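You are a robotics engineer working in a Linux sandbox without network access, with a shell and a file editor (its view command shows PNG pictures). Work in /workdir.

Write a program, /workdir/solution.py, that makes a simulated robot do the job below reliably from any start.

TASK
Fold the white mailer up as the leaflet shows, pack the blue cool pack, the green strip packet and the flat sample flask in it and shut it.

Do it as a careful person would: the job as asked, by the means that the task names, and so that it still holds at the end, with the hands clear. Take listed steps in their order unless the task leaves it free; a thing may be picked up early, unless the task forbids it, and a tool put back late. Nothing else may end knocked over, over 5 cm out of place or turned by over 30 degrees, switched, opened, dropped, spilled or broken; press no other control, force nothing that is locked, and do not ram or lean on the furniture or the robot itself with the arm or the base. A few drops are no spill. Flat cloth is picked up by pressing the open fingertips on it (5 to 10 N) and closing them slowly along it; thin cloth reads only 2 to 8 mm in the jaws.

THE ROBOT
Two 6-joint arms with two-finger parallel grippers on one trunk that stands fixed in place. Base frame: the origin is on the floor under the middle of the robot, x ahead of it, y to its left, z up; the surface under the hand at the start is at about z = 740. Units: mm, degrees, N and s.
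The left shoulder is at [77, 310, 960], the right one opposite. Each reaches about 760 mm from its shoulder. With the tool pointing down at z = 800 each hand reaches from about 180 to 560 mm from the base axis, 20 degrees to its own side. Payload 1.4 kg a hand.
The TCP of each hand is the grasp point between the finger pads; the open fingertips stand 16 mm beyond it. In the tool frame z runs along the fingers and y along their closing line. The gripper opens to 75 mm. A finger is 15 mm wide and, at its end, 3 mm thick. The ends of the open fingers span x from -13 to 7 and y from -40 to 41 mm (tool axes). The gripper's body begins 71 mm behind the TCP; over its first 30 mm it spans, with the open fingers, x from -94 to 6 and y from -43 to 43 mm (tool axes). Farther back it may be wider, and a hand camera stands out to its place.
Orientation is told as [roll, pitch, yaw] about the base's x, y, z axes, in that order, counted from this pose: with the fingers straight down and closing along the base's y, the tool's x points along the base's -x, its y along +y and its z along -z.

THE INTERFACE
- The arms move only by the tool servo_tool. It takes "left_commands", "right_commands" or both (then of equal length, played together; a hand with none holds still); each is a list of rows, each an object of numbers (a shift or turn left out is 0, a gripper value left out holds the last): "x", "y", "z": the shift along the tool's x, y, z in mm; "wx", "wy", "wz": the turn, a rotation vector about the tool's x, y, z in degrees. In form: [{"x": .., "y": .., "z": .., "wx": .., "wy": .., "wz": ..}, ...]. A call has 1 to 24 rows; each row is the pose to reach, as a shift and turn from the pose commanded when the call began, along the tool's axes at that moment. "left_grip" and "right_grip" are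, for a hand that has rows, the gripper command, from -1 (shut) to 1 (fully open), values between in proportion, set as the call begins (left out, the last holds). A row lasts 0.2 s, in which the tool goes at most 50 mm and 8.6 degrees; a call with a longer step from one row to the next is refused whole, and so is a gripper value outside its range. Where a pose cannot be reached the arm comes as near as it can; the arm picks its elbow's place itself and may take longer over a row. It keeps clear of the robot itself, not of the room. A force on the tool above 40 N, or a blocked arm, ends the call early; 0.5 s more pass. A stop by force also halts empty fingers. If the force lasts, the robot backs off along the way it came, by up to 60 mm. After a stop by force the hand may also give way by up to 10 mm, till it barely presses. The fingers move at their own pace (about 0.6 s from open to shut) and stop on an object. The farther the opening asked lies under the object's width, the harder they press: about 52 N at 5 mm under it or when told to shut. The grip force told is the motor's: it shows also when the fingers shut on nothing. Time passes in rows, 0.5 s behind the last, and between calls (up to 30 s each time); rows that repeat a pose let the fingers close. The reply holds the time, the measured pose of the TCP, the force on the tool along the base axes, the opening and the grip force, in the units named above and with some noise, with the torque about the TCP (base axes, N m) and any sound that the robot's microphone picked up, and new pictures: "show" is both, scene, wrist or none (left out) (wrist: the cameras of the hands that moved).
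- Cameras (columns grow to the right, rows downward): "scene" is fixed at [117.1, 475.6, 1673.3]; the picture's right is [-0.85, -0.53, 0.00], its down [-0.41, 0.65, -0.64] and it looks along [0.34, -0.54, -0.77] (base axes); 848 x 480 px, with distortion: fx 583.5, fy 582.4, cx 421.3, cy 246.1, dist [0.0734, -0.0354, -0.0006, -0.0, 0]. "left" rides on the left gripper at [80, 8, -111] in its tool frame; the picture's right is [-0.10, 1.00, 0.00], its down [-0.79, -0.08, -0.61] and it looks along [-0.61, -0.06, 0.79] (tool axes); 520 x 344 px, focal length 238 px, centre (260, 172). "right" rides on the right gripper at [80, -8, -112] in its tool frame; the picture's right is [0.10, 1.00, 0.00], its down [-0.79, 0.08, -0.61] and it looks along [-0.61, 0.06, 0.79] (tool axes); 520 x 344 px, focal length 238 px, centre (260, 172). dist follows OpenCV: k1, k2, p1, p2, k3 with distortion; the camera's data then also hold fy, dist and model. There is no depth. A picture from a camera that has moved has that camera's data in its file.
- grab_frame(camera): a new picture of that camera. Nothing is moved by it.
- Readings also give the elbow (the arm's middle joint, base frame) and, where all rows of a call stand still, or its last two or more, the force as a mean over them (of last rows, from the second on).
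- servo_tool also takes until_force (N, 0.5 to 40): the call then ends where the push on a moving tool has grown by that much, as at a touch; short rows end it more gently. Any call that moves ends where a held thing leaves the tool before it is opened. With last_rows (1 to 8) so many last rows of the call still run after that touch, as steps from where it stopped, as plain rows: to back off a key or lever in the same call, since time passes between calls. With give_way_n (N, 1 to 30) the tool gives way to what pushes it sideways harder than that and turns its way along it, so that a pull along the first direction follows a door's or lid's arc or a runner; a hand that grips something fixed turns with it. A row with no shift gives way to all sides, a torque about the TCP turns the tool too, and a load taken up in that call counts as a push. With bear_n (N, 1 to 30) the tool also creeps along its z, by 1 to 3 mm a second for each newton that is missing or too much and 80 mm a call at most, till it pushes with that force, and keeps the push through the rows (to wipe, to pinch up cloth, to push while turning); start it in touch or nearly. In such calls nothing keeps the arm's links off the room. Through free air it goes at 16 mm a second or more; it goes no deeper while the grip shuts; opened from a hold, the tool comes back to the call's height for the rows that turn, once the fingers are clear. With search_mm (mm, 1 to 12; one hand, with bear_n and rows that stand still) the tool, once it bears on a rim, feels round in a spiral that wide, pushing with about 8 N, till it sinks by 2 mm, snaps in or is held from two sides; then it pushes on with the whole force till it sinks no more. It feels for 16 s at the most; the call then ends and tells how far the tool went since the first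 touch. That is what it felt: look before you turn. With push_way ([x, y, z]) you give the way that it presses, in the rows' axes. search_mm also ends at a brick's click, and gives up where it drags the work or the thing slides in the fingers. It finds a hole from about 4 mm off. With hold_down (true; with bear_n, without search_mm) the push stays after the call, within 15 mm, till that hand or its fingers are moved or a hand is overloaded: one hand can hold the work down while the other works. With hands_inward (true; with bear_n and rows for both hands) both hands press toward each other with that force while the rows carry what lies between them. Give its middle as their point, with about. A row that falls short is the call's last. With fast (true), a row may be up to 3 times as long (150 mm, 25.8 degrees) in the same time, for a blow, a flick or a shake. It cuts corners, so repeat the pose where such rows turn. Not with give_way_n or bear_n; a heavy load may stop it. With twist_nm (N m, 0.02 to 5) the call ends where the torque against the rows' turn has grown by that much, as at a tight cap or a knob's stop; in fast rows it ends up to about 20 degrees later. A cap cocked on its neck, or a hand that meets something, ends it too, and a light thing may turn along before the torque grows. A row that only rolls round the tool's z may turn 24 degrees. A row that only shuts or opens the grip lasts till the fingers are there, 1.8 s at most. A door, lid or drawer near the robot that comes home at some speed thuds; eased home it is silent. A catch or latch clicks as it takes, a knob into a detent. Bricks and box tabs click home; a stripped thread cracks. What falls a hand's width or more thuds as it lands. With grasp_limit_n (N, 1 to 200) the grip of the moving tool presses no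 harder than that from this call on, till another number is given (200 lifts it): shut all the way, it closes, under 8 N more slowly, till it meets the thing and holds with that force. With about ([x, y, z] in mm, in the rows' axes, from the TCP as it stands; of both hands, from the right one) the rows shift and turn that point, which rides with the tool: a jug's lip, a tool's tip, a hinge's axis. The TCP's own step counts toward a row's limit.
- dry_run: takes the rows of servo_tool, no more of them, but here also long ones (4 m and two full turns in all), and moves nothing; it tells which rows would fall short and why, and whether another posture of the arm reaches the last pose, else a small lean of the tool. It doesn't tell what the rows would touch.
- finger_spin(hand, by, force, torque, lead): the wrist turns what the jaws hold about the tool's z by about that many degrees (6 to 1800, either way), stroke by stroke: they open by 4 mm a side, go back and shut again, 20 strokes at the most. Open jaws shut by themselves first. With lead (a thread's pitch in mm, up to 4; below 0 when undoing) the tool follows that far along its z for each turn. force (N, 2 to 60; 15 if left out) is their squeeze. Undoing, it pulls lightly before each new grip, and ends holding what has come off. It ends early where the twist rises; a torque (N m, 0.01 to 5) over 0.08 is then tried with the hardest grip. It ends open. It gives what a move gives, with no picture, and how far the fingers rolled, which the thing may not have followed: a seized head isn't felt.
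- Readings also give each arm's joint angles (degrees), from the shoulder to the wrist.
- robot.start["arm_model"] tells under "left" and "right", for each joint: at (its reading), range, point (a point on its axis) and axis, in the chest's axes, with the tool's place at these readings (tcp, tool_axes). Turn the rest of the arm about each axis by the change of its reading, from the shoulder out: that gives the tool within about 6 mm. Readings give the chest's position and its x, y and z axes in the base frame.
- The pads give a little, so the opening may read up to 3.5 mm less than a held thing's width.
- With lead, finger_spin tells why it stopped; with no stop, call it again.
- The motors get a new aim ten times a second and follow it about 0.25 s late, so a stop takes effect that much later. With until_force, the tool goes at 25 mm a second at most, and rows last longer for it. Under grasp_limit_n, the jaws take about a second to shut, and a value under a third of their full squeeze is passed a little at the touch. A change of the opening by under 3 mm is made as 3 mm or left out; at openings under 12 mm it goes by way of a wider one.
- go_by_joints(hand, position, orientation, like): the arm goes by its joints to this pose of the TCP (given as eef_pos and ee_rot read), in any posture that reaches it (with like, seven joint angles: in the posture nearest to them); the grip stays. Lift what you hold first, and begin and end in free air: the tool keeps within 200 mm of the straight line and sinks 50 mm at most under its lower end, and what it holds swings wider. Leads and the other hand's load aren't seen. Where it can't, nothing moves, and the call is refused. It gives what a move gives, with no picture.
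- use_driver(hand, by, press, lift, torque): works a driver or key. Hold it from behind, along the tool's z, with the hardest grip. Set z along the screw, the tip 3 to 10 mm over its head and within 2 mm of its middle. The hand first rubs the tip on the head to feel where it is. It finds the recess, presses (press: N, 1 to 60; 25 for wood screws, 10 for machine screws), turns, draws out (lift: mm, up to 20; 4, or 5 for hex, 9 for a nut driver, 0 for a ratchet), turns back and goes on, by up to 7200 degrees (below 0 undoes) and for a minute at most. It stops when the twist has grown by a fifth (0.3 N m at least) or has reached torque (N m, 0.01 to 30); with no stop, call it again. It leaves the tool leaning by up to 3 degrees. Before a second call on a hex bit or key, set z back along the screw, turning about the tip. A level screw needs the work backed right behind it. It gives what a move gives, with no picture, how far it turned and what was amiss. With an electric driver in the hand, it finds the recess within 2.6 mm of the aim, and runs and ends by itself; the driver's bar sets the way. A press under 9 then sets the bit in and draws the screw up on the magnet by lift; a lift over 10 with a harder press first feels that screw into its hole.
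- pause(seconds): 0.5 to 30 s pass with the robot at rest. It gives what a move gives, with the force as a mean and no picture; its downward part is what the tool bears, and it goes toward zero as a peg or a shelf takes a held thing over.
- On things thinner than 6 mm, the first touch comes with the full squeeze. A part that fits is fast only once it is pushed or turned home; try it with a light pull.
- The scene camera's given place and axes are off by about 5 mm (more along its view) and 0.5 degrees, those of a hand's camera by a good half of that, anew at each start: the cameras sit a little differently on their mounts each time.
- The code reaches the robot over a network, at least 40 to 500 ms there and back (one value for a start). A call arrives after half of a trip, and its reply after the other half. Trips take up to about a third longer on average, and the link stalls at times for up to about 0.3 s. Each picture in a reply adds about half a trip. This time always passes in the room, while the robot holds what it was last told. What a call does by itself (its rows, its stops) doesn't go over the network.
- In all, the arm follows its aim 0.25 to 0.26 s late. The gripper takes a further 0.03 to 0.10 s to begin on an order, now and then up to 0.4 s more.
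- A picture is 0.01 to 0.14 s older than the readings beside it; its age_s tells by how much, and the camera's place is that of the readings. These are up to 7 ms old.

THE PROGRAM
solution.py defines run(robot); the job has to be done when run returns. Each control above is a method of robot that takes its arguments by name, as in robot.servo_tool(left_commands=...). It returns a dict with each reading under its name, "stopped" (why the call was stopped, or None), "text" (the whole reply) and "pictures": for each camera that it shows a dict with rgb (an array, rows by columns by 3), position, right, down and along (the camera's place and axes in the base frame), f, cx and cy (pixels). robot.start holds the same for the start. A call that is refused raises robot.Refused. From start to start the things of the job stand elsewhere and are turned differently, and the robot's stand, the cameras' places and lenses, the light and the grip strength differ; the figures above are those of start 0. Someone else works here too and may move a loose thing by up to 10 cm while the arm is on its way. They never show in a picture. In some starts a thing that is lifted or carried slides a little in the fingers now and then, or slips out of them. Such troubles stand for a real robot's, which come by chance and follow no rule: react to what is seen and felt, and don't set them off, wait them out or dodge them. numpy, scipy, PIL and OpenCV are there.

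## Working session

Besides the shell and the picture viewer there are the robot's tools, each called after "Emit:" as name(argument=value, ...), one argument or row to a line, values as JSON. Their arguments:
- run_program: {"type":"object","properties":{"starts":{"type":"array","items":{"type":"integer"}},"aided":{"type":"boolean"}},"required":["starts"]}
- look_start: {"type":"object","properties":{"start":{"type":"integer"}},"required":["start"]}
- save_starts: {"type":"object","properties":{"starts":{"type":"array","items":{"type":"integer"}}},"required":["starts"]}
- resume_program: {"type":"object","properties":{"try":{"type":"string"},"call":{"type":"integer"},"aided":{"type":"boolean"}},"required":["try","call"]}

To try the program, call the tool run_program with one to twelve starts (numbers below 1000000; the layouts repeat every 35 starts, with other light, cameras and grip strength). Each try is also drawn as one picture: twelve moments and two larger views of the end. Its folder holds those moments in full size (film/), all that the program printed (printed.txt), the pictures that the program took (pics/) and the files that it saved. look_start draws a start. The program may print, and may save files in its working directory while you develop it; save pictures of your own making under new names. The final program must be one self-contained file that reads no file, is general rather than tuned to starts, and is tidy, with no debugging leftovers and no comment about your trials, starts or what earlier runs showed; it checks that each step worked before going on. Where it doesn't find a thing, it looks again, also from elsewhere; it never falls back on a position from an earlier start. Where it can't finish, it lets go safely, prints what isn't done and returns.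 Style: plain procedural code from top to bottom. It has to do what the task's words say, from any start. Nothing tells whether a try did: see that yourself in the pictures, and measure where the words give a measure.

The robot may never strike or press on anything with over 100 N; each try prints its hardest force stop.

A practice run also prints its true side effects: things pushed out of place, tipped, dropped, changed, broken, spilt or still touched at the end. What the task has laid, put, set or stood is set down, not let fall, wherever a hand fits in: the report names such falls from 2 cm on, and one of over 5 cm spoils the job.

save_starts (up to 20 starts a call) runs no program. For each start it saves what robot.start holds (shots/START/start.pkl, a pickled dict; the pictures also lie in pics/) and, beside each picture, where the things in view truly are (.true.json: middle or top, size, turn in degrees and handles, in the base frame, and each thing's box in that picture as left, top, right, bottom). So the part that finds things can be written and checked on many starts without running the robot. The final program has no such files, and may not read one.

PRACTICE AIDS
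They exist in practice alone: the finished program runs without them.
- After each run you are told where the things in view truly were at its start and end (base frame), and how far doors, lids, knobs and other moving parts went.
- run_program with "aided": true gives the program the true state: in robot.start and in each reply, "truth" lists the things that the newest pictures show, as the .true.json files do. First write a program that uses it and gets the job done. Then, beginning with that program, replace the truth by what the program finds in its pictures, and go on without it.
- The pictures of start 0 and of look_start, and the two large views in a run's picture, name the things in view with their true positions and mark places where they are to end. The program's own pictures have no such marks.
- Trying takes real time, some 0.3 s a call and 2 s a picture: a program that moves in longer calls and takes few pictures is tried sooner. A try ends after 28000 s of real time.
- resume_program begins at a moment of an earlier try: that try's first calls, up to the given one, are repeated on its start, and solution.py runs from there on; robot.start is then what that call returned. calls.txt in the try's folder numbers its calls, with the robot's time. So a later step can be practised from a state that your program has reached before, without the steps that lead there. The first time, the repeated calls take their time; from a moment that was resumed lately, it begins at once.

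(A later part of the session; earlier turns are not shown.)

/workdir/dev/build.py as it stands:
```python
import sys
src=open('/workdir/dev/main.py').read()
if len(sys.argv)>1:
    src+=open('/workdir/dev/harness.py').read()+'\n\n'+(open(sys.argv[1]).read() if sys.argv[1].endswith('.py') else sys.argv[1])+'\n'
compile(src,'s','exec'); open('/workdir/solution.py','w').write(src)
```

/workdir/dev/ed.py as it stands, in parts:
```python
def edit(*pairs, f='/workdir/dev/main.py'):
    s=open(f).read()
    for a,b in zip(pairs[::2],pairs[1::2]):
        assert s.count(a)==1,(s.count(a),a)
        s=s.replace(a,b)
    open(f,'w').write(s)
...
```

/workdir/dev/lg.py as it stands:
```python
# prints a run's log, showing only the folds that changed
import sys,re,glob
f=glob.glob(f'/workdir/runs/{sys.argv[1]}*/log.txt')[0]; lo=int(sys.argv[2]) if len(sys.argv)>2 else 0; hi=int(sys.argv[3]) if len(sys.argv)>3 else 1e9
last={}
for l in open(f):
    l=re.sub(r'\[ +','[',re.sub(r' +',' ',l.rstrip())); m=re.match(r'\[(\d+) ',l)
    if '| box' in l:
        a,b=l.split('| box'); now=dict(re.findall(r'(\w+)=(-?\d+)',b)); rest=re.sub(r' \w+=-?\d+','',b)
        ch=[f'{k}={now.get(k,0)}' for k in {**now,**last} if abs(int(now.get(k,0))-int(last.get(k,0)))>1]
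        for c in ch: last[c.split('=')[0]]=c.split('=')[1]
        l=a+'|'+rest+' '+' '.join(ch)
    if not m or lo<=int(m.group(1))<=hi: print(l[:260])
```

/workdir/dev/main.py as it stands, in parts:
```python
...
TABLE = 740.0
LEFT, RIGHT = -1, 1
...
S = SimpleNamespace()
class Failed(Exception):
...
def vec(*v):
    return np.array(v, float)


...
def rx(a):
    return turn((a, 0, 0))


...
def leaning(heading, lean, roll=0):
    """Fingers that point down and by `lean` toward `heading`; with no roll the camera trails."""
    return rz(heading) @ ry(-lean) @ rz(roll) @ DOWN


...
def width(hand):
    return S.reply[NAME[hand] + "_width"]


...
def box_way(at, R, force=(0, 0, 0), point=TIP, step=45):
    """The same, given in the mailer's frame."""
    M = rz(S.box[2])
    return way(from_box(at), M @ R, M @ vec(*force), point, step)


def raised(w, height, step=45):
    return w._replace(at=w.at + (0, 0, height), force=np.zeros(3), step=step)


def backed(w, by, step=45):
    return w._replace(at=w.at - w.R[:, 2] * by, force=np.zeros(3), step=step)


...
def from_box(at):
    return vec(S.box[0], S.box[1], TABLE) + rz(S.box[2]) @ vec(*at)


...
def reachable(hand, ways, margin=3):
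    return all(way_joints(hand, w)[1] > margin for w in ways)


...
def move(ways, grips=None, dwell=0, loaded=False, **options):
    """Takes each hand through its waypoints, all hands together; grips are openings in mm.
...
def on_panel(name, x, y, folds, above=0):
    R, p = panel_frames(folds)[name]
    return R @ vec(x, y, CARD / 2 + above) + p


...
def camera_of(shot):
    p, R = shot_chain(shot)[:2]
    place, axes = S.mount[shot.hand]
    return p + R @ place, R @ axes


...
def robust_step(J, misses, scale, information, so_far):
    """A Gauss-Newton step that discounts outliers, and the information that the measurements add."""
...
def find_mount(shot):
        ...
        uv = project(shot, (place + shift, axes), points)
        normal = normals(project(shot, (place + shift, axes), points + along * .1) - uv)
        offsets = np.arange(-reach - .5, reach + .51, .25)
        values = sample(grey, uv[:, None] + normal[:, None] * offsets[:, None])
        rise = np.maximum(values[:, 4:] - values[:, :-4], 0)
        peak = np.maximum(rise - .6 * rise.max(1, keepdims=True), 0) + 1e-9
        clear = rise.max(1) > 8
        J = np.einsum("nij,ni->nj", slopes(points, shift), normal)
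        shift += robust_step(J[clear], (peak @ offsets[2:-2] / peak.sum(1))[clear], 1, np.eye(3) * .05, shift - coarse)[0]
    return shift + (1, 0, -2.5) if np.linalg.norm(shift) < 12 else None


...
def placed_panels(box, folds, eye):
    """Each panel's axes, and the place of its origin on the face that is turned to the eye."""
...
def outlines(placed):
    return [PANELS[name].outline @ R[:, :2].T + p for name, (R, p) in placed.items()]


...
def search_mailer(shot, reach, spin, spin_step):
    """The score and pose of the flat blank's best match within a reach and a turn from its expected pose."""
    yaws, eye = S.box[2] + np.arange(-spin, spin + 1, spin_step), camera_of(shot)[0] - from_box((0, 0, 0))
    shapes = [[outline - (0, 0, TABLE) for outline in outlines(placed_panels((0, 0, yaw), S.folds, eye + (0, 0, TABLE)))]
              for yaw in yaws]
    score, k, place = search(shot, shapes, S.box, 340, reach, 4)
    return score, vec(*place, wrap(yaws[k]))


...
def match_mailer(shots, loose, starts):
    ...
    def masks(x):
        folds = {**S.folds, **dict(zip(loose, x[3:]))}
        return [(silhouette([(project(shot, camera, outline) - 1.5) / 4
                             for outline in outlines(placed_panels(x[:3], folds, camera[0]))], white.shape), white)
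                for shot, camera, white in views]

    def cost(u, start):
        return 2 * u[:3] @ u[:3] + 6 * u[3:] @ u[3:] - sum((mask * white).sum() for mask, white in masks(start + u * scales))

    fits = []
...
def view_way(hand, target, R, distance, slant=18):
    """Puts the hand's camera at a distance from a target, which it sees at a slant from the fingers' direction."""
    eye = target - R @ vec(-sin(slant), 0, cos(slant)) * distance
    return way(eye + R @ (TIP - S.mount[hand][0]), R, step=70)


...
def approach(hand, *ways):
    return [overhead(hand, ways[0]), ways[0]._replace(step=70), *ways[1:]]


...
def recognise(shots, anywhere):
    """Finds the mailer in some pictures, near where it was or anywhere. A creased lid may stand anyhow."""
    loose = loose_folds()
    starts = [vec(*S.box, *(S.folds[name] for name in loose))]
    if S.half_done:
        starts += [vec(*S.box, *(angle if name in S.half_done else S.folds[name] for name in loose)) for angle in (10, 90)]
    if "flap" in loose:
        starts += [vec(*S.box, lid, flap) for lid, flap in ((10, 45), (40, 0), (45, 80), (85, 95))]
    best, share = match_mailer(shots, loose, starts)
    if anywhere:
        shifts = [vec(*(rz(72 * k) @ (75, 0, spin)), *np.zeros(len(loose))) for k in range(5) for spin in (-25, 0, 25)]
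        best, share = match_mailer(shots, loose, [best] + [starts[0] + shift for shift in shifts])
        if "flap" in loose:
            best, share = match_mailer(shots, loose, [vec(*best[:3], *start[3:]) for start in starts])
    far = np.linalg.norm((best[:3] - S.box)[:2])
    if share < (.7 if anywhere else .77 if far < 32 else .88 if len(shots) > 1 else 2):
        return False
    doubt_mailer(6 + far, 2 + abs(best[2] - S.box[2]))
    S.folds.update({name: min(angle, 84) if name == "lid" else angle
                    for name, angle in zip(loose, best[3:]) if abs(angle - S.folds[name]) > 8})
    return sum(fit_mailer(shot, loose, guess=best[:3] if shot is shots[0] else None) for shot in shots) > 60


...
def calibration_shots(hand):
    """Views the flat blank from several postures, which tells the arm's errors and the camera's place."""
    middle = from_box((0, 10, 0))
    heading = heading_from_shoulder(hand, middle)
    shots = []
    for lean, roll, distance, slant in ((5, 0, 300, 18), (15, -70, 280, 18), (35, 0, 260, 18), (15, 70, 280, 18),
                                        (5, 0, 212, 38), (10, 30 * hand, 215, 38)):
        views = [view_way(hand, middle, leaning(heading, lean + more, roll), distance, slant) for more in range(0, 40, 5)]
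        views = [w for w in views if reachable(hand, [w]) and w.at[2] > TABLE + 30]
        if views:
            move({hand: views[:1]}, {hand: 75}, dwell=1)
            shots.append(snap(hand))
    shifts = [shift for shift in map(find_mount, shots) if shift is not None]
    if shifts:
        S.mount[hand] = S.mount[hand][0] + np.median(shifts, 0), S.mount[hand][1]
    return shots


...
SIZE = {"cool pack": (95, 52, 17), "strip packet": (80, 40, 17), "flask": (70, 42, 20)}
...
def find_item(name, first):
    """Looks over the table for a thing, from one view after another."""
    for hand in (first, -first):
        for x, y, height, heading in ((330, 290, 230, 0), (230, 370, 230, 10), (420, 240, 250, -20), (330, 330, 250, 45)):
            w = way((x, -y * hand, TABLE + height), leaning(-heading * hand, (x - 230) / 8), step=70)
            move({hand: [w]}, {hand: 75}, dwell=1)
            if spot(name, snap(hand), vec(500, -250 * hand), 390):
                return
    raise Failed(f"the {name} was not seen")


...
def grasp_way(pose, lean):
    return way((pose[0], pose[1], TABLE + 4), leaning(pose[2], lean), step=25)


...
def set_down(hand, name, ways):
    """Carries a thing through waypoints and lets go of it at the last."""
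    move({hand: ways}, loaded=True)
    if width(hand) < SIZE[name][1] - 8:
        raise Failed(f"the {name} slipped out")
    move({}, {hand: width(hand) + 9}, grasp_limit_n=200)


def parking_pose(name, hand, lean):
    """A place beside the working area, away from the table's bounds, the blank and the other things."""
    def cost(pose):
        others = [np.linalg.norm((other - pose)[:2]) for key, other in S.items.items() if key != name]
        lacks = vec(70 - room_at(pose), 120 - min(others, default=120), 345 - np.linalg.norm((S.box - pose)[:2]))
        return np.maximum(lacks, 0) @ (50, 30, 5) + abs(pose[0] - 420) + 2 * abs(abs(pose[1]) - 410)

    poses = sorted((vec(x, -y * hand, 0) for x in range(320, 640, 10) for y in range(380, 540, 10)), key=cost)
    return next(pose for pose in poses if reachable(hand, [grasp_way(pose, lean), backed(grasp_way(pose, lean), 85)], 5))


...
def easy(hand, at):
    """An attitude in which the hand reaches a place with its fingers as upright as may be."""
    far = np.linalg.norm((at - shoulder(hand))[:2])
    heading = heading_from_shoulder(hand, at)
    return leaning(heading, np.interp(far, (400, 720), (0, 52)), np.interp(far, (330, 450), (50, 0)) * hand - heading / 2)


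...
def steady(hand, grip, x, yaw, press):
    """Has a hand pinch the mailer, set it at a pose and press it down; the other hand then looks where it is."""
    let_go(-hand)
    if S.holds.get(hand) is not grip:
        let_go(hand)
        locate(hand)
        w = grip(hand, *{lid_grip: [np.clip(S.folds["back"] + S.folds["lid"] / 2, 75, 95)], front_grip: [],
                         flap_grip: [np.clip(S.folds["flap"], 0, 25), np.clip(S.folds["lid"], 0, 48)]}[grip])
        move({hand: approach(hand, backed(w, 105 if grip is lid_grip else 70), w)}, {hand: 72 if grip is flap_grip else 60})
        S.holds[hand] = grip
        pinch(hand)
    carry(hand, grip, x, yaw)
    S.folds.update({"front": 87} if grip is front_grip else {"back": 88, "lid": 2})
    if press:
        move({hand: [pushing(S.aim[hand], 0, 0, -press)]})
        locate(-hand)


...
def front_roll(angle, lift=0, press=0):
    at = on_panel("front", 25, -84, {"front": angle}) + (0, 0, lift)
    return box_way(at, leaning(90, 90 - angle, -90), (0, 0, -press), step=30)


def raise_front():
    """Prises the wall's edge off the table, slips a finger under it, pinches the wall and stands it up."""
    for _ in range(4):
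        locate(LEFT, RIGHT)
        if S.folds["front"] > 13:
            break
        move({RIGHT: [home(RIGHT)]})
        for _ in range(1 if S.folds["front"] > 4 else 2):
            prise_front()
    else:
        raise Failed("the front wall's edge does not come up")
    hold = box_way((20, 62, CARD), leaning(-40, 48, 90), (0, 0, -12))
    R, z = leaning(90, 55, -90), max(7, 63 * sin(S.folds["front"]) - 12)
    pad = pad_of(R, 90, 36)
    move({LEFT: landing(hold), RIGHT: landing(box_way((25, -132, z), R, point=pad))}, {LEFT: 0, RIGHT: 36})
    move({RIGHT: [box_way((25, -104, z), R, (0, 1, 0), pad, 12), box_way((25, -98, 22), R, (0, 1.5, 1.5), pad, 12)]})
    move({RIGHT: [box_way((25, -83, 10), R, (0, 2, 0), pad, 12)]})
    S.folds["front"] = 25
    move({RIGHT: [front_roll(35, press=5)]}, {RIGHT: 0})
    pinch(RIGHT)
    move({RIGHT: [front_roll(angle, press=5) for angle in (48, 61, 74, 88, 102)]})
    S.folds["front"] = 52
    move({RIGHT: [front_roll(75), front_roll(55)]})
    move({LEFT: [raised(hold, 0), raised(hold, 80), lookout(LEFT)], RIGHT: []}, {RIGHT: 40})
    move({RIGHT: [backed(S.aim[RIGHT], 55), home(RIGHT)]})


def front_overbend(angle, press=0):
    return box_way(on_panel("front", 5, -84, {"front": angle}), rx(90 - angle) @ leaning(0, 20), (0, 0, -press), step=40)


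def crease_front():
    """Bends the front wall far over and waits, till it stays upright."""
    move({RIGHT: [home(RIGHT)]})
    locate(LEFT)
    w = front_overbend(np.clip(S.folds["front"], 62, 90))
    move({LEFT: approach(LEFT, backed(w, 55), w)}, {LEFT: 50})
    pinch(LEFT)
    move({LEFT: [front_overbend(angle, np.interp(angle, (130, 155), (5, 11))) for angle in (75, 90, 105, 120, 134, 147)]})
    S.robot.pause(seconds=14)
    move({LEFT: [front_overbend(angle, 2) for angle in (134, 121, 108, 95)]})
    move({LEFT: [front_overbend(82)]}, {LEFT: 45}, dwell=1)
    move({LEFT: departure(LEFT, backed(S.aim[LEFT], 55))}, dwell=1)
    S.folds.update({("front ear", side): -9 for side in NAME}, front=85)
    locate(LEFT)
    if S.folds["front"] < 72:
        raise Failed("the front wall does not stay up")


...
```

```bash
cd /workdir/dev && sed -n 1290,1620p main.py
```

```text
    under = shifted(fork_way(0), 0, 0, -6)
    beside = shifted(under, -72, 20, 10)
    move({LEFT: [raised(beside, 70, 70)], RIGHT: [raised(front_roll(87), 70, 70), front_roll(87)]}, {LEFT: 75, RIGHT: 45})
    pinch(RIGHT)
    move({RIGHT: [front_roll(63, 5), front_roll(40, 12)], LEFT: [beside]})
    move({LEFT: [under]})
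    move({RIGHT: [front_roll(83)]})
    move({RIGHT: [S.aim[RIGHT], raised(S.aim[RIGHT], 60)]}, {RIGHT: 40})
    hold, R = box_way((-5, -7, CARD), leaning(90, 18, -90), (0, 0, -13)), leaning(90, 14, -90)
    move({RIGHT: [box_way((-5, -20, 85), R, step=70), box_way((-5, -10, 40), R), *landing(hold)[1:]]}, {RIGHT: 0})
    move({LEFT: [fork_way(angle) for angle in (15, 25, 38, 50)]})
    move({LEFT: [fork_way(62), fork_way(75), lid_grip(LEFT)]})
    pinch(LEFT)
    S.holds[LEFT], S.folds["back"] = lid_grip, 90
    move({LEFT: [pushing(lid_grip(LEFT, 93), 0, 0, -5)]})
    move({RIGHT: [raised(hold, 0), box_way((5, -15, 60), leaning(90, 18, -90)),
                  box_way((70, -90, 150), leaning(90, 25, -90)), lookout(RIGHT)]})


def crease_back():
    """Bends the back wall far over by the lid and waits, till it stays upright."""
    hold_lid(LEFT, 440, -70, 92, 0, 2)
    for _ in range(2):
        locate(RIGHT)
        if S.folds["back"] > 82 and S.folds["lid"] < 11:
            break
        move({LEFT: [lid_prop(LEFT, 95, -3, 2, 10)]})
    for angles in ((102, 113), (124, 135), (141, 145)):
        move({LEFT: [lid_prop(LEFT, angle, -5, np.interp(angle, (102, 135), (3, 0)), 10) for angle in angles]})
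    S.robot.pause(seconds=14)
    move({LEFT: [pushing(lid_grip(LEFT, angle), 0, 0, -2) for angle in (135, 120, 105, 90)]})
    pinch(LEFT)


# ---------------------------------------------------------------- the ears and the side walls

def back_ear_way(side, angle):
    at = on_panel(("back ear", side), side * 128, 70, {**S.folds, ("back ear", side): angle}, -5)
    R = leaning(90 + side * np.interp(angle, (0, 60), (75, 60)), 60, -side * 90)
    return box_way((at[0], at[1], 16), R, step=25)


def fold_back_ear(side):
    """One hand holds the wall by the lid; a finger of the other pushes the ear flat against it."""
    hold_lid(-side, 395, -90 + 10 * side, 81, 2, 1.5)
    w = back_ear_way(side, -50)
    move({side: approach(side, backed(w, 70), w)}, {side: 0})
    sweep(side, ("back ear", side), lambda angle: back_ear_way(side, angle),
          (-50, -10, 15, 40, 65, 95, 125, 150, 170, 180, 180), 6)
    S.robot.pause(seconds=2)
    if to_box(point_now(side))[1] > 56:
        raise Failed("the finger slid off the ear")
    ways = [back_ear_way(side, angle) for angle in (130, 95, 70)]
    move({side: departure(side, *ways, raised(backed(ways[-1], 70), 20))})
    S.folds["back ear", side] = 90


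def front_ear_way(side, angle):
    x, R = side * np.interp(angle, (30, 90), (138, 127)), leaning(90 + 90 * side, 35)
    at = on_panel(("front ear", side), x, -80, {**S.folds, ("front ear", side): angle}, -5)
    return box_way(at, R, point=pad_of(R, -90, 60), step=25)


def fold_front_ear(side):
    """One hand holds the wall; the other pushes the ear round and squeezes it against the wall."""
    steady(-side, front_grip, 400, -90, 8)
    w = front_ear_way(side, -45)
    move({side: approach(side, raised(w, 70), w)}, {side: 60})
    sweep(side, ("front ear", side), lambda angle: front_ear_way(side, angle), (-45, -10, 25, 60, 95, 125), 5)
    move({side: [front_grip(side, 66)]}, {side: 0}, dwell=2)
    squeezed = width(side)
    move({side: [front_grip(side, 70)]}, {side: 40})
    move({side: departure(side, raised(S.aim[side], 70))})
    if squeezed < 3.5:
        raise Failed("the ear was not between the jaws")
    S.folds["front ear", side] = 90


def side_way(side, out, y, z, lean, cone, opening=0, force=(0, 0), step=25):
    """The tip of the finger on the outside of a side strip; its place and force count outward and up."""
    R = ry(side * lean) @ leaning(90, cone)
    return box_way((side * out, y, z), R, (side * force[0], 0, force[1]), pad_of(R, 90 + 90 * side, -opening), step)


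def press_side(side, force):
    w = box_way((side * 94, -8, 66), rx(8) @ leaning(90 + 90 * side, 5), (0, 0, -force))
    move({side: [box_way((side * 96, -60, 105), leaning(90 + 90 * side, 5)), *landing(w, 30)]}, {side: 30}, dwell=2)
    move({side: [raised(w, 0), raised(w, 30), box_way((side * 130, -50, 130), leaning(90 + 90 * side, 20))]})


def strip_way(side, angle):
    out, z = 98 + 100 * cos(angle) + 4 * sin(angle), 100 * sin(angle)
    return side_way(side, out, 15 - angle / 5, z, 55 - angle / 12, 5 + angle / 5)


def raise_strip(side):
    """One hand lifts the mailer by its lid; the other slips a finger under the side strip and stands it up."""
    hold_lid(-side, 400, -88, 90, -5, 2.5)
    S.half_done = {(name, side): 25 for name in ("outer", "top", "inner")}
    held = S.aim[-side]
    lifted = raised(held, 36, 15)._replace(R=turn(rz(S.box[2]) @ vec(0, -side * 6, 0)) @ held.R)
    beside = [side_way(side, 255, 15, 60, 55, 5), side_way(side, 250, 15, 6, 55, 5)]
    move({-side: [raised(held, 0), lifted], side: approach(side, *beside)}, {side: 0})
    move({side: [side_way(side, 203, 15, 6, 55, 5, step=15)]})
    move({-side: [raised(held, 0, 15), pushing(held, 0, -.5, -5), held]})
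    sweep(side, ("outer", side), lambda angle: strip_way(side, angle), (3, 20, 45), 6)
    for lid in (-12, -20, -20):
        sweep(side, ("outer", side), lambda angle: strip_way(side, angle), (45, 70, 93), 4)
        if side * to_box(point_now(side))[0] < 108:
            return
        move({side: [strip_way(side, 50)], -side: [lid_prop(-side, 88, lid, 2.5, 8)]})
    raise Failed("the side strip catches on the wing")


def over_way(side, angle):
    """The open jaws astride the upright strip, the outer one bending its upper part inward."""
    return side_way(side, 93 - 42 * sin(angle), -4, 66 + 42 * cos(angle),
                    np.interp(angle, (45, 115), (45, 22)), np.interp(angle, (5, 90), (25, 33)), 66)


def roll_side(side):
    """Raises a side strip, bends it over the ears, squeezes it against itself and pushes its two tabs home."""
    raise_strip(side)
    S.heard = ""
    move({side: [side_way(side, 95, -4, 103, 45, 25, 66)._replace(force=felt_force(side))]}, {side: 66}, dwell=1)
    sweep(side, ("outer", side), lambda angle: over_way(side, angle), (5, 25, 45), 7)
    if not S.folds["inner", -side]:
        move({-side: [lid_prop(-side, 96, -2, 3, 8)]})
    sweep(side, ("outer", side), lambda angle: over_way(side, angle), (45, 65, 90, 112), 7)
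    for out, z, lean, opening in ((62, 38, 10, 45), (74, 26, 0, 32)):
        move({side: [side_way(side, out, 0, z, lean, 35, opening, (1, -3))]}, {side: opening})
    move({side: [side_way(side, 80, 0, 16, -7, 35, 28)]}, {side: 26})
    move({side: [side_way(side, 89, 0, 16, -7, 35, 15)]}, {side: 13}, dwell=3)
    move({side: [side_way(side, 89, 0, 16, -7, 35, 15, (0, -5))]}, {side: 0}, grasp_limit_n=7, dwell=1)
    move({side: [side_way(side, 90, 0, 6, -7, 35, 17, (0, -12), 10)]}, dwell=1)
    move({side: [side_way(side, 82, 0, 16, 0, 35, 28)], -side: [lid_prop(-side, 90, -2, 1.5, 8)]}, {side: 30},
         grasp_limit_n=200)
    move({side: [side_way(side, 82, y, z, 0, 35, 28, step=45) for y, z in ((0, 95), (-65, 105))]})
    press_side(side, 18)
    move({side: [lookout(side)]})
    if S.heard.count("click") < 2:
        raise Failed("the side wall's tabs did not click home")
    S.folds.update(dict.fromkeys(S.half_done, 90), front=90, back=90)
    S.half_done = {}


# ---------------------------------------------------------------- the lid

def wing_way(side, angle):
    x, R = side * np.interp(angle, (30, 90), (131, 122)), leaning(90 + 90 * side, 42)
    at = on_panel(("wing", side), x, 178, {"back": 90, ("wing", side): angle}, -5)
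    return box_way(at, R, point=pad_of(R, 90, 60), step=25)


def fold_wing(side):
    """One hand holds the lid; the other pushes the wing round and squeezes it against the lid."""
    if side == RIGHT:
        hold_lid(LEFT, 380, -90, 90, 0, 1)
    else:
        steady(RIGHT, flap_grip, 380, -90, 10)
    w = wing_way(side, -30)
    move({side: approach(side, shifted(w, side * 55, -30, 50), shifted(w, side * 50, 0, 10), w)}, {side: 60})
    sweep(side, ("wing", side), lambda angle: wing_way(side, angle), (-30, -5, 25, 60, 95, 125), 5)
    squeeze = box_way((side * 56, 54, 128), leaning(90 + 90 * side, 42), step=25)
    move({side: [squeeze]}, {side: 0}, dwell=8)
    squeezed = width(side)
    move({}, {side: 60})
    move({side: departure(side, backed(squeeze, 95))})
    if squeezed < 3.5:
        raise Failed("the wing was not between the jaws")
    S.folds["wing", side] = 93


def wall_hold():
    """A finger of the left hand laid across the top of the left wall."""
    return box_way((-91, -26, 65.6), leaning(-90 - S.box[2], 62), (0, 0, -14), (7, 0, 16))


def crease_flap():
    """While the left hand holds the box down, the right bends the flap over and waits."""
    steady(RIGHT, flap_grip, 420, -120, 8)
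    hold = wall_hold()
    move({LEFT: landing(hold, 40), RIGHT: [flap_grip(RIGHT)]}, {LEFT: 0})
    for angles in ((15, 30, 45), (60, 75), (88, 98)):
        move({RIGHT: [pushing(flap_grip(RIGHT, angle, -angle / 8), 0, 1, -6) for angle in angles]})
    S.robot.pause(seconds=4)
    move({RIGHT: [pushing(flap_grip(RIGHT, angle), 0, 0, -2) for angle in (80, 65, 50)]})
    pinch(RIGHT)
    move({LEFT: departure(LEFT, raised(hold, 0), raised(hold, 50))}, {LEFT: 0})
    carry(RIGHT, flap_grip, 400, -90, 48)
    S.folds["flap"] = 45
    let_go(RIGHT)


def tuck_way(lid, flap, lag, opening, press=0):
    """The front finger of the open jaws on the back of the flap. It bears backward too, or the lid would run away."""
    R = rx(max(lid - lag, -11)) @ leaning(180, 32)
    at = on_panel("flap", 18, 261, {"back": 90, "lid": lid, "flap": flap}, -4)
    return box_way(at, R, (0, .3 * press, -press), pad_of(R, 90, opening), 20)


def angles_in_jaws():
    """The lid's angle and the flap's, as told by the two right fingertips that touch them."""
    tips = [to_box(point_now(RIGHT, (0, side * width(RIGHT) / 2, 16))) - (0, 0, 3) for side in NAME]
    front, rear = sorted(tips, key=lambda tip: tip[1])
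    lid = atan(56.5 - rear[1], rear[2] - 64)
    crease = on_panel("lid", 0, 221.5, {"back": 90, "lid": lid})
    return lid, atan(crease[1] - front[1], front[2] - crease[2]) % 360 - lid + 2


def squeeze_flap():
    """Takes the crease between lid and flap into the right jaws and shuts them till the flap leans well inward.
    Returns the lid's angle."""
    lid, flap = min(S.folds["lid"], 48), np.clip(S.folds["flap"], 40, 65)
    start = tuck_way(lid, flap - 18, 8, 58)
    waiting = raised(shifted(shutting_way(70, 0), -80, 0, 0), 60, 70)
    move({RIGHT: [box_way((130, 20, 245), leaning(180, 42), step=70), raised(start, 20, 45), start], LEFT: [waiting]},
         {LEFT: 0, RIGHT: 58})
    for more, flap, lag, opening, press in ((2, 58, 10, 58, 0), (5, 74, 13, 58, .5), (9, 87, 17, 58, 2), (13, 94, 25, 49, 4)):
        move({RIGHT: [tuck_way(lid + more, flap, lag, opening, press)]}, {RIGHT: opening})
    for flap, opening in ((103, 44.3), (110, 41), (117, 37.7), (123, 34.4)):
        move({RIGHT: [tuck_way(angles_in_jaws()[0] + 3, flap, 27, opening, 5.5)]}, {RIGHT: opening})
        if angles_in_jaws()[1] > 107:
            return angles_in_jaws()[0]
    raise Failed("the flap slips out of the jaws")


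def swung(w, angle):
    """A waypoint turned about the lid's hinge."""
    M, pivot = turn(rz(S.box[2]) @ vec(angle, 0, 0)), from_box(on_panel("back", 0, 117, {"back": 90}))
    return w._replace(at=pivot + M @ (w.at - pivot), R=M @ w.R)


def shutting_way(lid, press):
    """The left fingertips on top of the lid, near its front edge."""
    at = on_panel("lid", -52, 198, {"back": 90, "lid": lid}, -1.3)
    return box_way(at, leaning(0, 43), (0, 0, -press), (7, 0, 16), 20)


def tuck_flap():
    """The right hand squeezes the flap under the lid and lowers it behind the front wall; the left presses the lid down."""
    locate(LEFT, RIGHT)
    if S.folds["flap"] < 25:
        raise Failed("the flap does not stay bent")
    lid = squeeze_flap()
    held = way(point_now(RIGHT), S.aim[RIGHT].R, step=20)
    move({RIGHT: [pushing(swung(held, angle - lid), 0, .7, -5.3) for angle in np.linspace(lid, 72, 8)[1:]]})
    move({LEFT: [raised(shutting_way(70, 0), 15, 70), shutting_way(78, 0), shutting_way(79, 5)]})
    move({RIGHT: [backed(S.aim[RIGHT], 5, 10), backed(S.aim[RIGHT], 45, 20)], LEFT: [shutting_way(80, 6)]},
         {RIGHT: width(RIGHT) + 8})
    move({RIGHT: departure(RIGHT, raised(shifted(S.aim[RIGHT], 40, 0, 0), 40)), LEFT: [shutting_way(90, 12)]})
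    S.robot.pause(seconds=25)
    S.folds.update(lid=86, flap=95)
    move({LEFT: departure(LEFT, raised(S.aim[LEFT], 3, 20), raised(S.aim[LEFT], 60))}, dwell=1)


def stands_open():
    locate(LEFT, RIGHT)
    return S.folds["lid"] < 65 or any(map(shows_in_box, SIZE))


def close_lid():
    if S.folds["flap"] and not stands_open():
        return
    if S.folds["flap"] < 32:
        crease_flap()
    tuck_flap()
    if stands_open():
        raise Failed("the flap did not go in")


def press_lid():
    w = box_way((5, -38, 65.6), leaning(170, 15), (0, 0, -10))
    move({LEFT: [home(LEFT)]})
    move({RIGHT: [raised(w, 60, 70), raised(w, 20, 20), raised(w, 0, 12), w]}, {RIGHT: 0}, dwell=1)
    S.robot.pause(seconds=8)
    move({RIGHT: departure(RIGHT, raised(w, 0), raised(w, 60))}, dwell=3)
    S.folds.update(lid=88, flap=92)
    if stands_open() or S.folds["lid"] < 80:
        raise Failed("the lid does not stay shut")


# ---------------------------------------------------------------- the job

STEPS = (("find the mailer", survey), ("find the things to pack", find_items),
         *((f"lay the {name} aside", clear_away, name) for name in SIZE),
         ("slide the blank into place", slide_blank),
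         ("raise the front wall", raise_front), ("crease the front wall", crease_front),
         ("raise the back wall", raise_back), ("crease the back wall", crease_back),
         ("fold the right back ear", fold_back_ear, RIGHT), ("fold the left front ear", fold_front_ear, LEFT),
         ("fold the right front ear", fold_front_ear, RIGHT), ("fold the left back ear", fold_back_ear, LEFT),
         ("roll the left side wall", roll_side, LEFT), ("roll the right side wall", roll_side, RIGHT),
         ("turn the box for packing", set_for_packing), *((f"pack the {name}", pack, name) for name in SIZE),
         ("fold the right wing", fold_wing, RIGHT), ("fold the left wing", fold_wing, LEFT),
         ("tuck the flap in", close_lid), ("press the lid shut", press_lid))


def withdraw():
    """Opens both hands and takes them out of whatever they are in."""
    S.holds.clear()
    for hand in NAME:
        w = S.aim[hand]
        low = point_now(hand)[2] < TABLE + 215
        for ways, grips in (([raised(w, 0)] * 2, {hand: max(width(hand) + 10, 35)}),
                            ([backed(w, 90 * low)], {}), (departure(hand, backed(w, 90 * low))[1:], {})):
            try:
                move({hand: ways}, grips, dwell=1, grasp_limit_n=200)
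            except Failed as trouble:
                print(f"While withdrawing the {NAME[hand]} hand: {trouble}")


def attempt(what, step, *arguments):
    for _ in range(4):
        try:
            step(*arguments)
            return True
        except (Failed, S.robot.Refused) as trouble:
            print(f"Could not {what}: {trouble}")
            withdraw()
    return False


def run(robot):
    begin(robot)
    for k, step in enumerate(STEPS):
        if not attempt(*step):
            print("Not done:", "; ".join(what for what, *_ in STEPS[k:]))
            return
    print("The mailer is folded, packed and shut.")
```

```bash
cd /workdir/dev && ls ../ | head -30; python lg.py 069_start44 36 50 | cut -c1-400; ls ../runs 2>/dev/null | tail -3
```

```text
dev
pics
runs
shots
solution.py
start0
[36 42s] R aim[405 90 230] tip[407 89 230] f[0 0 0] w75 | 402 105 -114 
[37 42s] SPOT flask True 0.81 [451.2 -159.2 -38. ] true ([475.0, -175.0, 750.0], -46.0)
[37 42s] STEP 1 find the things to pack ok real 65s box 402 105 -114
[38 44s] L aim[-289 19 88] tip[-289 17 90] f[0 0 -1] w75 | 402 105 -114 
[39 44s] SPOT cool pack True 0.94 [512.9 401.6 86. ] true ([536.0, 377.0, 748.0], 81.0)
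[40 47s] L aim[-307 22 4] tip[-312 29 15] f[0 0 -2] w75 | 402 105 -114 pack@[607 368 748 -102 0] 
[41 52s] L aim[-307 22 4] tip[-317 37 16] f[1 -1 -2] w0 | 402 105 -114 pack@[581 373 750 -103 3] 
[42 55s] L aim[-293 26 88] tip[-319 37 18] f[8 -9 22] w74 | 402 105 -114 left hand out of reach, approached as far as the arm can: row 1 (row 1: the arm can't take that pose from this posture; short by 0.0 mm and 5.0 degrees) pack@[584 372 748 -104 0] 
[42 55s] FAILED <run_path>.Failed: row 1 is out of reach box 402 105 -114
[44 56s] L aim[-319 37 18] tip[-318 38 19] f[0 0 0] w74 | 402 105 -114 
[45 58s] L aim[-301 36 106] tip[-298 31 106] f[0 1 0] w74 | 402 105 -114 
[46 61s] L aim[-3 -29 232] tip[-2 -27 235] f[0 0 -1] w74 | 402 105 -114 
[47 63s] R aim[407 89 230] tip[407 90 231] f[0 0 0] w75 | 402 105 -114 
[48 64s] R aim[407 89 230] tip[407 90 231] f[0 0 0] w75 | 402 105 -114 
[49 66s] R aim[250 63 227] tip[251 64 226] f[0 0 0] w75 | 402 105 -114 
[50 69s] L aim[-293 26 88] tip[-293 25 90] f[0 0 -1] w74 | 402 105 -114 
069_start56
069_start63
069_start66
```

```bash
cd /workdir/dev && cat harness.py | head -120; cat dry.py | head -150; awk 'length>120{print FILENAME": "FNR": "length}' main.py
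```

```text
# ================================================================ dev harness
import os, pickle, glob, time, re, traceback
np.set_printoptions(precision=1, suppress=True, linewidth=200)
ORDER = ['front wall', 'back wall', 'lid', 'tuck flap'] + [s + ' ' + n for s in ('left', 'right') for n in ('front ear', 'back ear', 'outer wall', 'wall top', 'inner wall', 'lid wing')]
SHORT = ['F', 'B', 'Lid', 'Tk'] + [s + n for s in 'lr' for n in ('fe', 'be', 'O', 'T', 'I', 'W')]
KEYS = ['front', 'back', 'lid', 'flap'] + [(n, s) for s in (-1, 1) for n in ('front ear', 'back ear', 'outer', 'top', 'inner', 'wing')]
D = SimpleNamespace(n=0, T={}, t=0, f=None, t0=time.time(), verbose=True, strict=True, fits=[], score=0, seen={})
START = int((re.findall(r'start(\d+)', os.getcwd()) or [0])[-1])


def log(*a):
    print(f'[{D.n} {D.t:.0f}s]', *a, file=D.f, flush=True)


def tbox():
    m = D.T['white mailer']
    return vec(*m['centre'][:2], m['yaw'])


def tfolds():
    return {k: D.T['white mailer ' + n]['now'] for k, n in zip(KEYS, ORDER) if 'white mailer ' + n in D.T}


def tline():
    if 'white mailer' not in D.T:
        return ''
    m = D.T['white mailer']
    return f"box {m['centre'][0]:.0f} {m['centre'][1]:.0f} {m['yaw']:.0f}" + (f" tilt{m['tilt']}" if m['tilt'] else '') + ' ' + ' '.join(
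        f"{k}={D.T['white mailer ' + n]['now']:.0f}" for k, n in zip(SHORT, ORDER) if 'white mailer ' + n in D.T and abs(D.T['white mailer ' + n]['now']) > 1.5)


def tip_line(h):
    M = rz(-S.box[2])
    return f"{'LR'[h > 0]} aim{to_box(S.aim[h].at + S.aim[h].R @ (TIP - S.aim[h].point)).round().astype(int)} tip{to_box(point_now(h)).round().astype(int)} f{(M @ felt_force(h)).round().astype(int)} w{width(h):.0f}" + (f" g{S.reply[NAME[h] + '_grip_force']:.0f}" if width(h) > 8 and S.reply[NAME[h] + '_grip_force'] > 2 else '')


def items_moved():
    out = []
    for n in TNAME.values():
        if n in D.T:
            now = vec(*D.T[n]['centre'], D.T[n]['yaw'], D.T[n]['tilt'])
            if np.abs(now - D.seen.setdefault(n, now)).max() > 2:
                out.append(f"{n.split()[-1]}@{now.astype(int)}")
                D.seen[n] = now
    return out


class Proxy:
    def __init__(s, robot):
        s.robot, s.start, s.Refused = robot, robot.start, robot.Refused
        s.note(robot.start)

    def note(s, r):
        for t in r.get('truth') or []:
            D.T[t['name']] = t
        D.t = r.get('t', D.t)

    def __getattr__(s, name):
        def call(**kw):
            r = getattr(s.robot, name)(**kw)
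            D.n += 1
            s.note(r)
            if name == 'servo_tool':
                S.reply = r
                snd = [l[:200] for l in r['text'].split('\n') if re.search('sound|heard|click|thud|short', l)]
                if D.verbose or r['stopped'] or snd:
                    log(*[tip_line(h) for h in NAME if NAME[h] + '_commands' in kw], '|', tline(), *snd, *items_moved(), *(['STOP ' + r['stopped'][:80]] if r['stopped'] else []))
            return r
        return call


def keep():
    os.makedirs('st', exist_ok=True)
    d = {k: v for k, v in S.__dict__.items() if k not in ('robot', 'shots')}
    d['reply'] = {k: v for k, v in S.reply.items() if k != 'pictures'}
    d['aim'] = {h: tuple(w) for h, w in S.aim.items()}
    d['holds'] = {h: g.__name__ for h, g in S.holds.items()}
    pickle.dump((d, D.T), open(f'st/{D.n}.pkl', 'wb'))


def setup(robot, res=None):
    D.f = open('log.txt', 'w')
    if res:
        d, D.T = pickle.load(open(glob.glob(f'/workdir/runs/{res[0]}')[0] + f'/st/{res[1]}.pkl', 'rb'))
        S.__dict__.update({"half_done": {}, **d})
        S.aim = {h: Way(*w) for h, w in S.aim.items()}
        S.holds = {h: globals()[g] for h, g in S.holds.items()}
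        D.n = res[1]
        S.robot = Proxy(robot)
    else:
        begin(Proxy(robot))


def scene(tag=''):
    if not DRY: S.robot.grab_frame(camera='scene')


_fit = fit_mailer


def fit_mailer(shot, loose=None, *a, **kw):
    before = S.box.copy()
    p0 = shot_chain(shot)[0]
    st = pickle.dumps(dict(n=D.n, shot=tuple(shot._replace(rgb=shot.rgb.astype(np.uint8), contrast=None, table=None)), loose=loose, kw=kw, tone=S.tone, box=S.box, folds=S.folds, offset=S.offset, play=S.play, mount=S.mount, doubt=S.doubt,
        tbox=tbox() if 'white mailer' in D.T else None, tfolds=tfolds()))
    os.makedirs('fits', exist_ok=True); open(f'fits/{D.n:03d}_{len(D.fits):03d}.pkl', 'wb').write(st); D.fits.append(0)
    n = _fit(shot, loose, *a, **kw)
    e = S.box - tbox() if 'white mailer' in D.T else S.box
    log('FIT', 'LR'[shot.hand > 0], f'{D.score:.2f}', n, 'dbox', (S.box - before).round().astype(int), 'err', vec(e[0], e[1], wrap(e[2])).round().astype(int), 'dtcp', (shot_chain(shot)[0] - p0).round().astype(int),
        *[f'{k}={S.folds[k]:.0f}/{tfolds().get(k)}' for k in loose or {}])
    return n


_match = match_mailer


def match_mailer(shots, loose, starts):
    r = _match(shots, loose, starts)
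# runs the steps against a fake robot that follows commands exactly: slips in the code, joint limits, clearances.  dry.py START EDGE BACK [v] [first step]
import sys,os,pickle,json,numpy as np
N,EDGE,BACK=map(int,sys.argv[1:4]); V=len(sys.argv)>4
os.makedirs(f'/tmp/dry_start{N}',exist_ok=True); os.chdir(f'/tmp/dry_start{N}'); sys.path.insert(0,'/workdir'); sys.path.insert(0,'/workdir/dev')
import solution as M, geo
from scipy.spatial.transform import Rotation as Ro
from scipy.spatial import cKDTree
T={}
for c in ('scene','left','right'):
    j=json.load(open(f'/workdir/shots/{N}/pics/000_{c}.true.json'))
    for t in (j if isinstance(j,list) else j.get('things',j)): T.setdefault(t['name'],t)
AIM={}; LASTAIM={}
_cf=M.command_for
def command_for(h,w):
    r=_cf(h,w); AIM[h,tuple(r[0].round(2))]=w; return r
M.command_for=command_for
class Fake:
    Refused=RuntimeError
    def __init__(s):
        s.start=pickle.load(open(f'/workdir/shots/{N}/start.pkl','rb')); s.start.pop('truth',None); s.r=dict(s.start); s.r['text']=''; s.r['stopped']=None; s.t=0; s.cmd=None
    def servo_tool(s,**k):
        rows=len(k.get('left_commands') or k['right_commands']); worst={}; gap=(999,); hits={}
        fr=sys._getframe(4); where=f'{fr.f_code.co_name}:{fr.f_lineno}'
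        for i in range(rows):
            now={}
            for h,n in M.NAME.items():
                p,R=s.cmd[h]
                if n+'_commands' in k:
                    r=k[n+'_commands'][i]; p,R=p+R@[r['x'],r['y'],r['z']],R@M.turn([r['wx'],r['wy'],r['wz']])
                    q,m=M.way_joints(h,M.way(p,R,point=(0,0,0)))
                    if m<worst.get(n,(3,))[0]: worst[n]=(round(m),i+1,q.round().astype(int))
                now[h]=p,R; LASTAIM[h]=AIM.get((h,tuple(p.round(2))),LASTAIM.get(h,M.S.aim[h]))
            if not V and np.linalg.norm(now[1][0]-now[-1][0])>300: continue
            C={h:geo.handpts(h,LASTAIM[h],s.r[M.NAME[h]+'_width'])[0] for h in now}
            if np.linalg.norm(now[1][0]-now[-1][0])<420:
                Tr=cKDTree(np.concatenate([v[::3] for v in C[1].values()]))
                gap=min([gap]+[(round(Tr.query(v[::3],distance_upper_bound=60)[0].min().clip(0,999)),i+1,kk) for kk,v in C[-1].items()])
            if V and rows>3:
                for h,n in M.NAME.items():
                    if n+'_commands' not in k or h in M.S.holds and 'let_go' not in where: continue
                    for part,P in C[h].items():
                        if part[0]!='f' and P[:,2].min()<765: hits.setdefault(f'{n[0]}:{part}/table',[]).append((round(P[:,2].min()-740),i+1))
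                        B=(P[::2]-M.from_box((0,0,0)))@M.rz(M.S.box[2])
                        for name,(R,p) in M.panel_frames(M.S.folds).items():
                            if abs(R[2,2]-1)<2e-2 and abs(p[2])<8: continue
                            L=(B-p)@R; o=M.PANELS[name].outline; L=L[(np.abs(L[:,2]-1.3)<12)&(L[:,:2]>o.min(0)-10).all(1)&(L[:,:2]<o.max(0)+10).all(1)]
                            if len(L):
                                d=np.hypot(geo.polydist(L,o),np.maximum(0,np.abs(L[:,2]-1.3)-1.3)).min()
                                if d<9: hits.setdefault(f'{n[0]}:{part[0]}/{geo.nm(name)}',[]).append((round(d),i+1))
        s.cmd=now; s.r=dict(s.r)
        if worst or gap[0]<20 or hits: print(where,f'({rows})',worst or '',f'gap {gap}' if gap[0]<20 else '',*[f'{a}={min(b)[0]}@{b[0][1]}-{b[-1][1]}' for a,b in hits.items()])
        for h,n in M.NAME.items():
            if n+'_commands' in k:
                w=M.S.aim[h]; p,R=M.chain(h,M.way_joints(h,w)[0]-M.joint_error(h))[:2]
                s.r[n+'_eef_pos']=p; s.r[n+'_ee_rot']=Ro.from_matrix(R@M.DOWN).as_euler('xyz',degrees=True)
                if n+'_grip' in k:
                    s.r[n+'_width']=(k[n+'_grip']+1)*37.5
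                    if k[n+'_grip']==-1: s.r[n+'_width']={10:lambda:M.SIZE[fr.f_locals['name']][1],12:lambda:68}.get(k.get('grasp_limit_n'),lambda:4)()
        s.t+=rows*.2+.7; s.r['t']=s.t; s.r['text']='click'; s.r['stopped']=None; return s.r
    def grab_frame(s,camera): s.t+=.8; return {'pictures':s.start['pictures']}
    def pause(s,seconds): s.t+=seconds; return s.r
M.fit_mailer=lambda *a,**k: 200
def search_mailer(shot,reach,*a): return 1,(M.vec(*T['white mailer']['centre'][:2],T['white mailer']['yaw']) if reach==240 else M.S.box)
M.match_mailer=lambda shots,loose,starts:(starts[0],1); M.search_mailer=search_mailer; M.find_mount=lambda s: None
def spot(name,*a):
    t=T.get(M.TNAME[name],dict(centre=(329,-542),yaw=44,size=(2,1))); M.S.items.setdefault(name,M.vec(*t['centre'][:2],t['yaw']+90*(t['size'][1]>t['size'][0]))); return True
M.spot=spot
SEEN=set()
def in_box(n):
    r=n in SEEN; SEEN.add(n); return r and M.S.folds['lid']<65
M.shows_in_box=in_box
def map_table(s):
    M.S.edge=EDGE; M.S.back=np.where(np.abs(M.MAP_Y)<230,BACK,1000); M.S.room=np.minimum((M.MAP_X-EDGE)[:,None],500-np.abs(M.MAP_Y))
M.map_table=map_table
_setup=M.setup
def setup(robot,res=None):
    _setup(robot,None); robot.cmd=dict(M.S.command)
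M.setup=setup; M.DRY=True; M.FIRST=0; M.keep=lambda:0
if os.environ.get('LAST'): M.LAST=int(os.environ['LAST'])
f=Fake(); M.run(f); print(N,'sim time',round(f.t),'calls',M.D.n,M.S.items.values() if M.LAST<9 else '')
main.py: 305: 124
main.py: 527: 122
main.py: 676: 121
main.py: 708: 125
main.py: 775: 123
main.py: 820: 122
main.py: 896: 122
main.py: 1001: 121
main.py: 1072: 122
main.py: 1185: 124
main.py: 1257: 121
main.py: 1267: 122
main.py: 1292: 122
main.py: 1508: 126
main.py: 1530: 124
```

```bash
cd /workdir/dev && cat ed.py && cat > /tmp/e1.py <<'EOF'
import sys; sys.path.insert(0,'/workdir/dev')
src=open('/workdir/dev/main.py').read()
def rep(a,b):
    global src
    assert src.count(a)==1,(src.count(a),a)
    src=src.replace(a,b)
rep('''    shortfalls = re.findall(r"(\\w+) hand out of reach.*?row (\\d+).*?short by ([\\d.]+) mm and ([\\d.]+) deg", S.reply["text"])
''','''    shortfalls = re.findall(r"(\\w+) hand out of reach.*?row (\\d+).*?short by ([\\d.]+) mm and ([\\d.]+) deg",
                            S.reply["text"])
''')
rep('''        shift += robust_step(J[clear], (peak @ offsets[2:-2] / peak.sum(1))[clear], 1, np.eye(3) * .05, shift - coarse)[0]
''','''        misses = peak @ offsets[2:-2] / peak.sum(1)
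        shift += robust_step(J[clear], misses[clear], 1, np.eye(3) * .05, shift - coarse)[0]
''')
rep('''    yaws, eye = S.box[2] + np.arange(-spin, spin + 1, spin_step), camera_of(shot)[0] - from_box((0, 0, 0))
    shapes = [[outline - (0, 0, TABLE) for outline in outlines(placed_panels((0, 0, yaw), S.folds, eye + (0, 0, TABLE)))]
              for yaw in yaws]
''','''    yaws, eye = S.box[2] + np.arange(-spin, spin + 1, spin_step), camera_of(shot)[0] - (S.box[0], S.box[1], 0)
    shapes = [[outline - (0, 0, TABLE) for outline in outlines(placed_panels((0, 0, yaw), S.folds, eye))]
              for yaw in yaws]
''')
rep('''        return 2 * u[:3] @ u[:3] + 6 * u[3:] @ u[3:] - sum((mask * white).sum() for mask, white in masks(start + u * scales))
''','''        explained = sum((mask * white).sum() for mask, white in masks(start + u * scales))
        return 2 * u[:3] @ u[:3] + 6 * u[3:] @ u[3:] - explained
''')
rep('''        starts += [vec(*S.box, *(angle if name in S.half_done else S.folds[name] for name in loose)) for angle in (10, 90)]
''','''        starts += [vec(*S.box, *(angle if name in S.half_done else S.folds[name] for name in loose))
                   for angle in (10, 90)]
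''')
rep('''        views = [view_way(hand, middle, leaning(heading, lean + more, roll), distance, slant) for more in range(0, 40, 5)]
''','''        views = [view_way(hand, middle, leaning(heading, lean + more, roll), distance, slant)
                 for more in range(0, 40, 5)]
''')
rep('''    for hand in (first, -first):
        for x, y, height, heading in ((330, 290, 230, 0), (230, 370, 230, 10), (420, 240, 250, -20), (330, 330, 250, 45)):
''','''    views = (330, 290, 230, 0), (230, 370, 230, 10), (420, 240, 250, -20), (330, 330, 250, 45)
    for hand in (first, -first):
        for x, y, height, heading in views:
''')
rep('''    return leaning(heading, np.interp(far, (400, 720), (0, 52)), np.interp(far, (330, 450), (50, 0)) * hand - heading / 2)
''','''    roll = np.interp(far, (330, 450), (50, 0)) * hand - heading / 2
    return leaning(heading, np.interp(far, (400, 720), (0, 52)), roll)
''')
rep('''    return next(pose for pose in poses if reachable(hand, [grasp_way(pose, lean), backed(grasp_way(pose, lean), 85)], 5))
''','''    for pose in poses:
        if reachable(hand, [grasp_way(pose, lean), backed(grasp_way(pose, lean), 85)], 5):
            return pose
    raise Failed(f"no place for the {name} is within reach")
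''')
rep('''        move({hand: approach(hand, backed(w, 105 if grip is lid_grip else 70), w)}, {hand: 72 if grip is flap_grip else 60})
''','''        move({hand: approach(hand, backed(w, 105 if grip is lid_grip else 70), w)},
             {hand: 72 if grip is flap_grip else 60})
''')
rep('''    move({LEFT: [front_overbend(angle, np.interp(angle, (130, 155), (5, 11))) for angle in (75, 90, 105, 120, 134, 147)]})
''','''    move({LEFT: [front_overbend(angle, np.interp(angle, (130, 155), (5, 11)))
                 for angle in (75, 90, 105, 120, 134, 147)]})
''')
rep('''    move({RIGHT: [box_way((25, -104, z), R, (0, 1, 0), pad, 12), box_way((25, -98, 22), R, (0, 1.5, 1.5), pad, 12)]})
''','''    move({RIGHT: [box_way((25, -104, z), R, (0, 1, 0), pad, 12), box_way((25, -98, 22), R, (0, 1.5, 1.5), pad, 12)]})
''')
rep('''    for more, flap, lag, opening, press in ((2, 58, 10, 58, 0), (5, 74, 13, 58, .5), (9, 87, 17, 58, 2), (13, 94, 25, 49, 4)):
''','''    for more, flap, lag, opening, press in ((2, 58, 10, 58, 0), (5, 74, 13, 58, .5), (9, 87, 17, 58, 2),
                                            (13, 94, 25, 49, 4)):
''')
rep('''    """The right hand squeezes the flap under the lid and lowers it behind the front wall; the left presses the lid down."""
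''','''    """The right hand squeezes the flap under the lid and lowers it behind the front wall; the left presses the lid."""
''')
rep('''    """Carries a thing through waypoints and lets go of it at the last."""
    move({hand: ways}, loaded=True)
    if width(hand) < SIZE[name][1] - 8:
        raise Failed(f"the {name} slipped out")
''','''    """Carries a thing through waypoints and lets go of it at the last. Where the way is barred, it is taken back."""
    path, least = [S.aim[hand], *ways], SIZE[name][1] - 8
    try:
        move({hand: ways}, loaded=True)
    except Failed:
        if width(hand) > least:
            here = S.aim[hand].at
            detours = [np.linalg.norm([a.at - here, b.at - here, a.at - b.at], axis=1) @ (1, 1, -1)
                       for a, b in zip(path, ways)]
            move({hand: path[np.argmin(detours)::-1]}, loaded=True)
        raise
    if width(hand) < least:
        raise Failed(f"the {name} slipped out")
''')
open('/workdir/dev/main.py','w').write(src)
EOF
python /tmp/e1.py; awk 'length>120{print FILENAME": "FNR": "length": "$0}' main.py; python -m pyflakes main.py 2>&1 | head
python - <<'EOF'
import ast,re
s=open('/workdir/dev/main.py').read()
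t=ast.parse(s)
for n in t.body:
    names=[]
    if isinstance(n,ast.FunctionDef): names=[n.name]
    elif isinstance(n,ast.Assign): names=[x.id for tg in n.targets for x in ast.walk(tg) if isinstance(x,ast.Name)]
    for nm in names:
        if len(re.findall(r'\b'+nm+r'\b',s))<2: print('unused',nm)
for f in ast.walk(t):
    if isinstance(f,ast.FunctionDef):
        st={x.id for x in ast.walk(f) if isinstance(x,ast.Name) and isinstance(x.ctx,ast.Store)}|{a.arg for a in f.args.args}
        ld={x.id for x in ast.walk(f) if isinstance(x,ast.Name) and isinstance(x.ctx,ast.Load)}
        if st-ld-{'_'}: print(f.name,st-ld-{'_'})
EOF
```

```text
def edit(*pairs, f='/workdir/dev/main.py'):
    s=open(f).read()
    for a,b in zip(pairs[::2],pairs[1::2]):
        assert s.count(a)==1,(s.count(a),a)
        s=s.replace(a,b)
    open(f,'w').write(s)
def func(name,text,f='/workdir/dev/main.py'):
    """replaces a top-level function"""
    import re
    s=open(f).read(); i=s.index('\ndef '+name+'(')+1; m=re.search(r'\n\n\n',s[i:]); j=i+m.start() if m else len(s)
    open(f,'w').write(s[:i]+text.strip('\n')+s[j:])
main.py: 1277: 121:     return box_way(on_panel("front", 5, -84, {"front": angle}), rx(90 - angle) @ leaning(0, 20), (0, 0, -press), step=40)
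main.py: 1313: 122:     move({LEFT: [raised(beside, 70, 70)], RIGHT: [raised(front_roll(87), 70, 70), front_roll(87)]}, {LEFT: 75, RIGHT: 45})
python3.13: No module named pyflakes
```

```bash
cd /workdir/dev && python - <<'EOF'
from ed import *
edit('''    return box_way(on_panel("front", 5, -84, {"front": angle}), rx(90 - angle) @ leaning(0, 20), (0, 0, -press), step=40)
''','''    at = on_panel("front", 5, -84, {"front": angle})
    return box_way(at, rx(90 - angle) @ leaning(0, 20), (0, 0, -press), step=40)
''',
'''    move({LEFT: [raised(beside, 70, 70)], RIGHT: [raised(front_roll(87), 70, 70), front_roll(87)]}, {LEFT: 75, RIGHT: 45})
''','''    move({LEFT: [raised(beside, 70, 70)], RIGHT: [raised(front_roll(87), 70, 70), front_roll(87)]},
         {LEFT: 75, RIGHT: 45})
''',
'''    except Failed:
        if width(hand) > least:
''','''    except Failed as trouble:
        if width(hand) > least and "left the tool" not in str(trouble):
''')
EOF
awk 'length>120' main.py; python build.py "LAST=99" && python dry.py 27 230 720 | tail -8; python build.py && cmp main.py ../solution.py && echo plain
python -c "
for s in (70,73,84,85,89,90,95,96,102,104,77,100): print(s,s%35)"
```

```text
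27 sim time 585 calls 390 
plain
70 0
73 3
84 14
85 15
89 19
90 20
95 25
96 26
102 32
104 34
77 7
100 30
```

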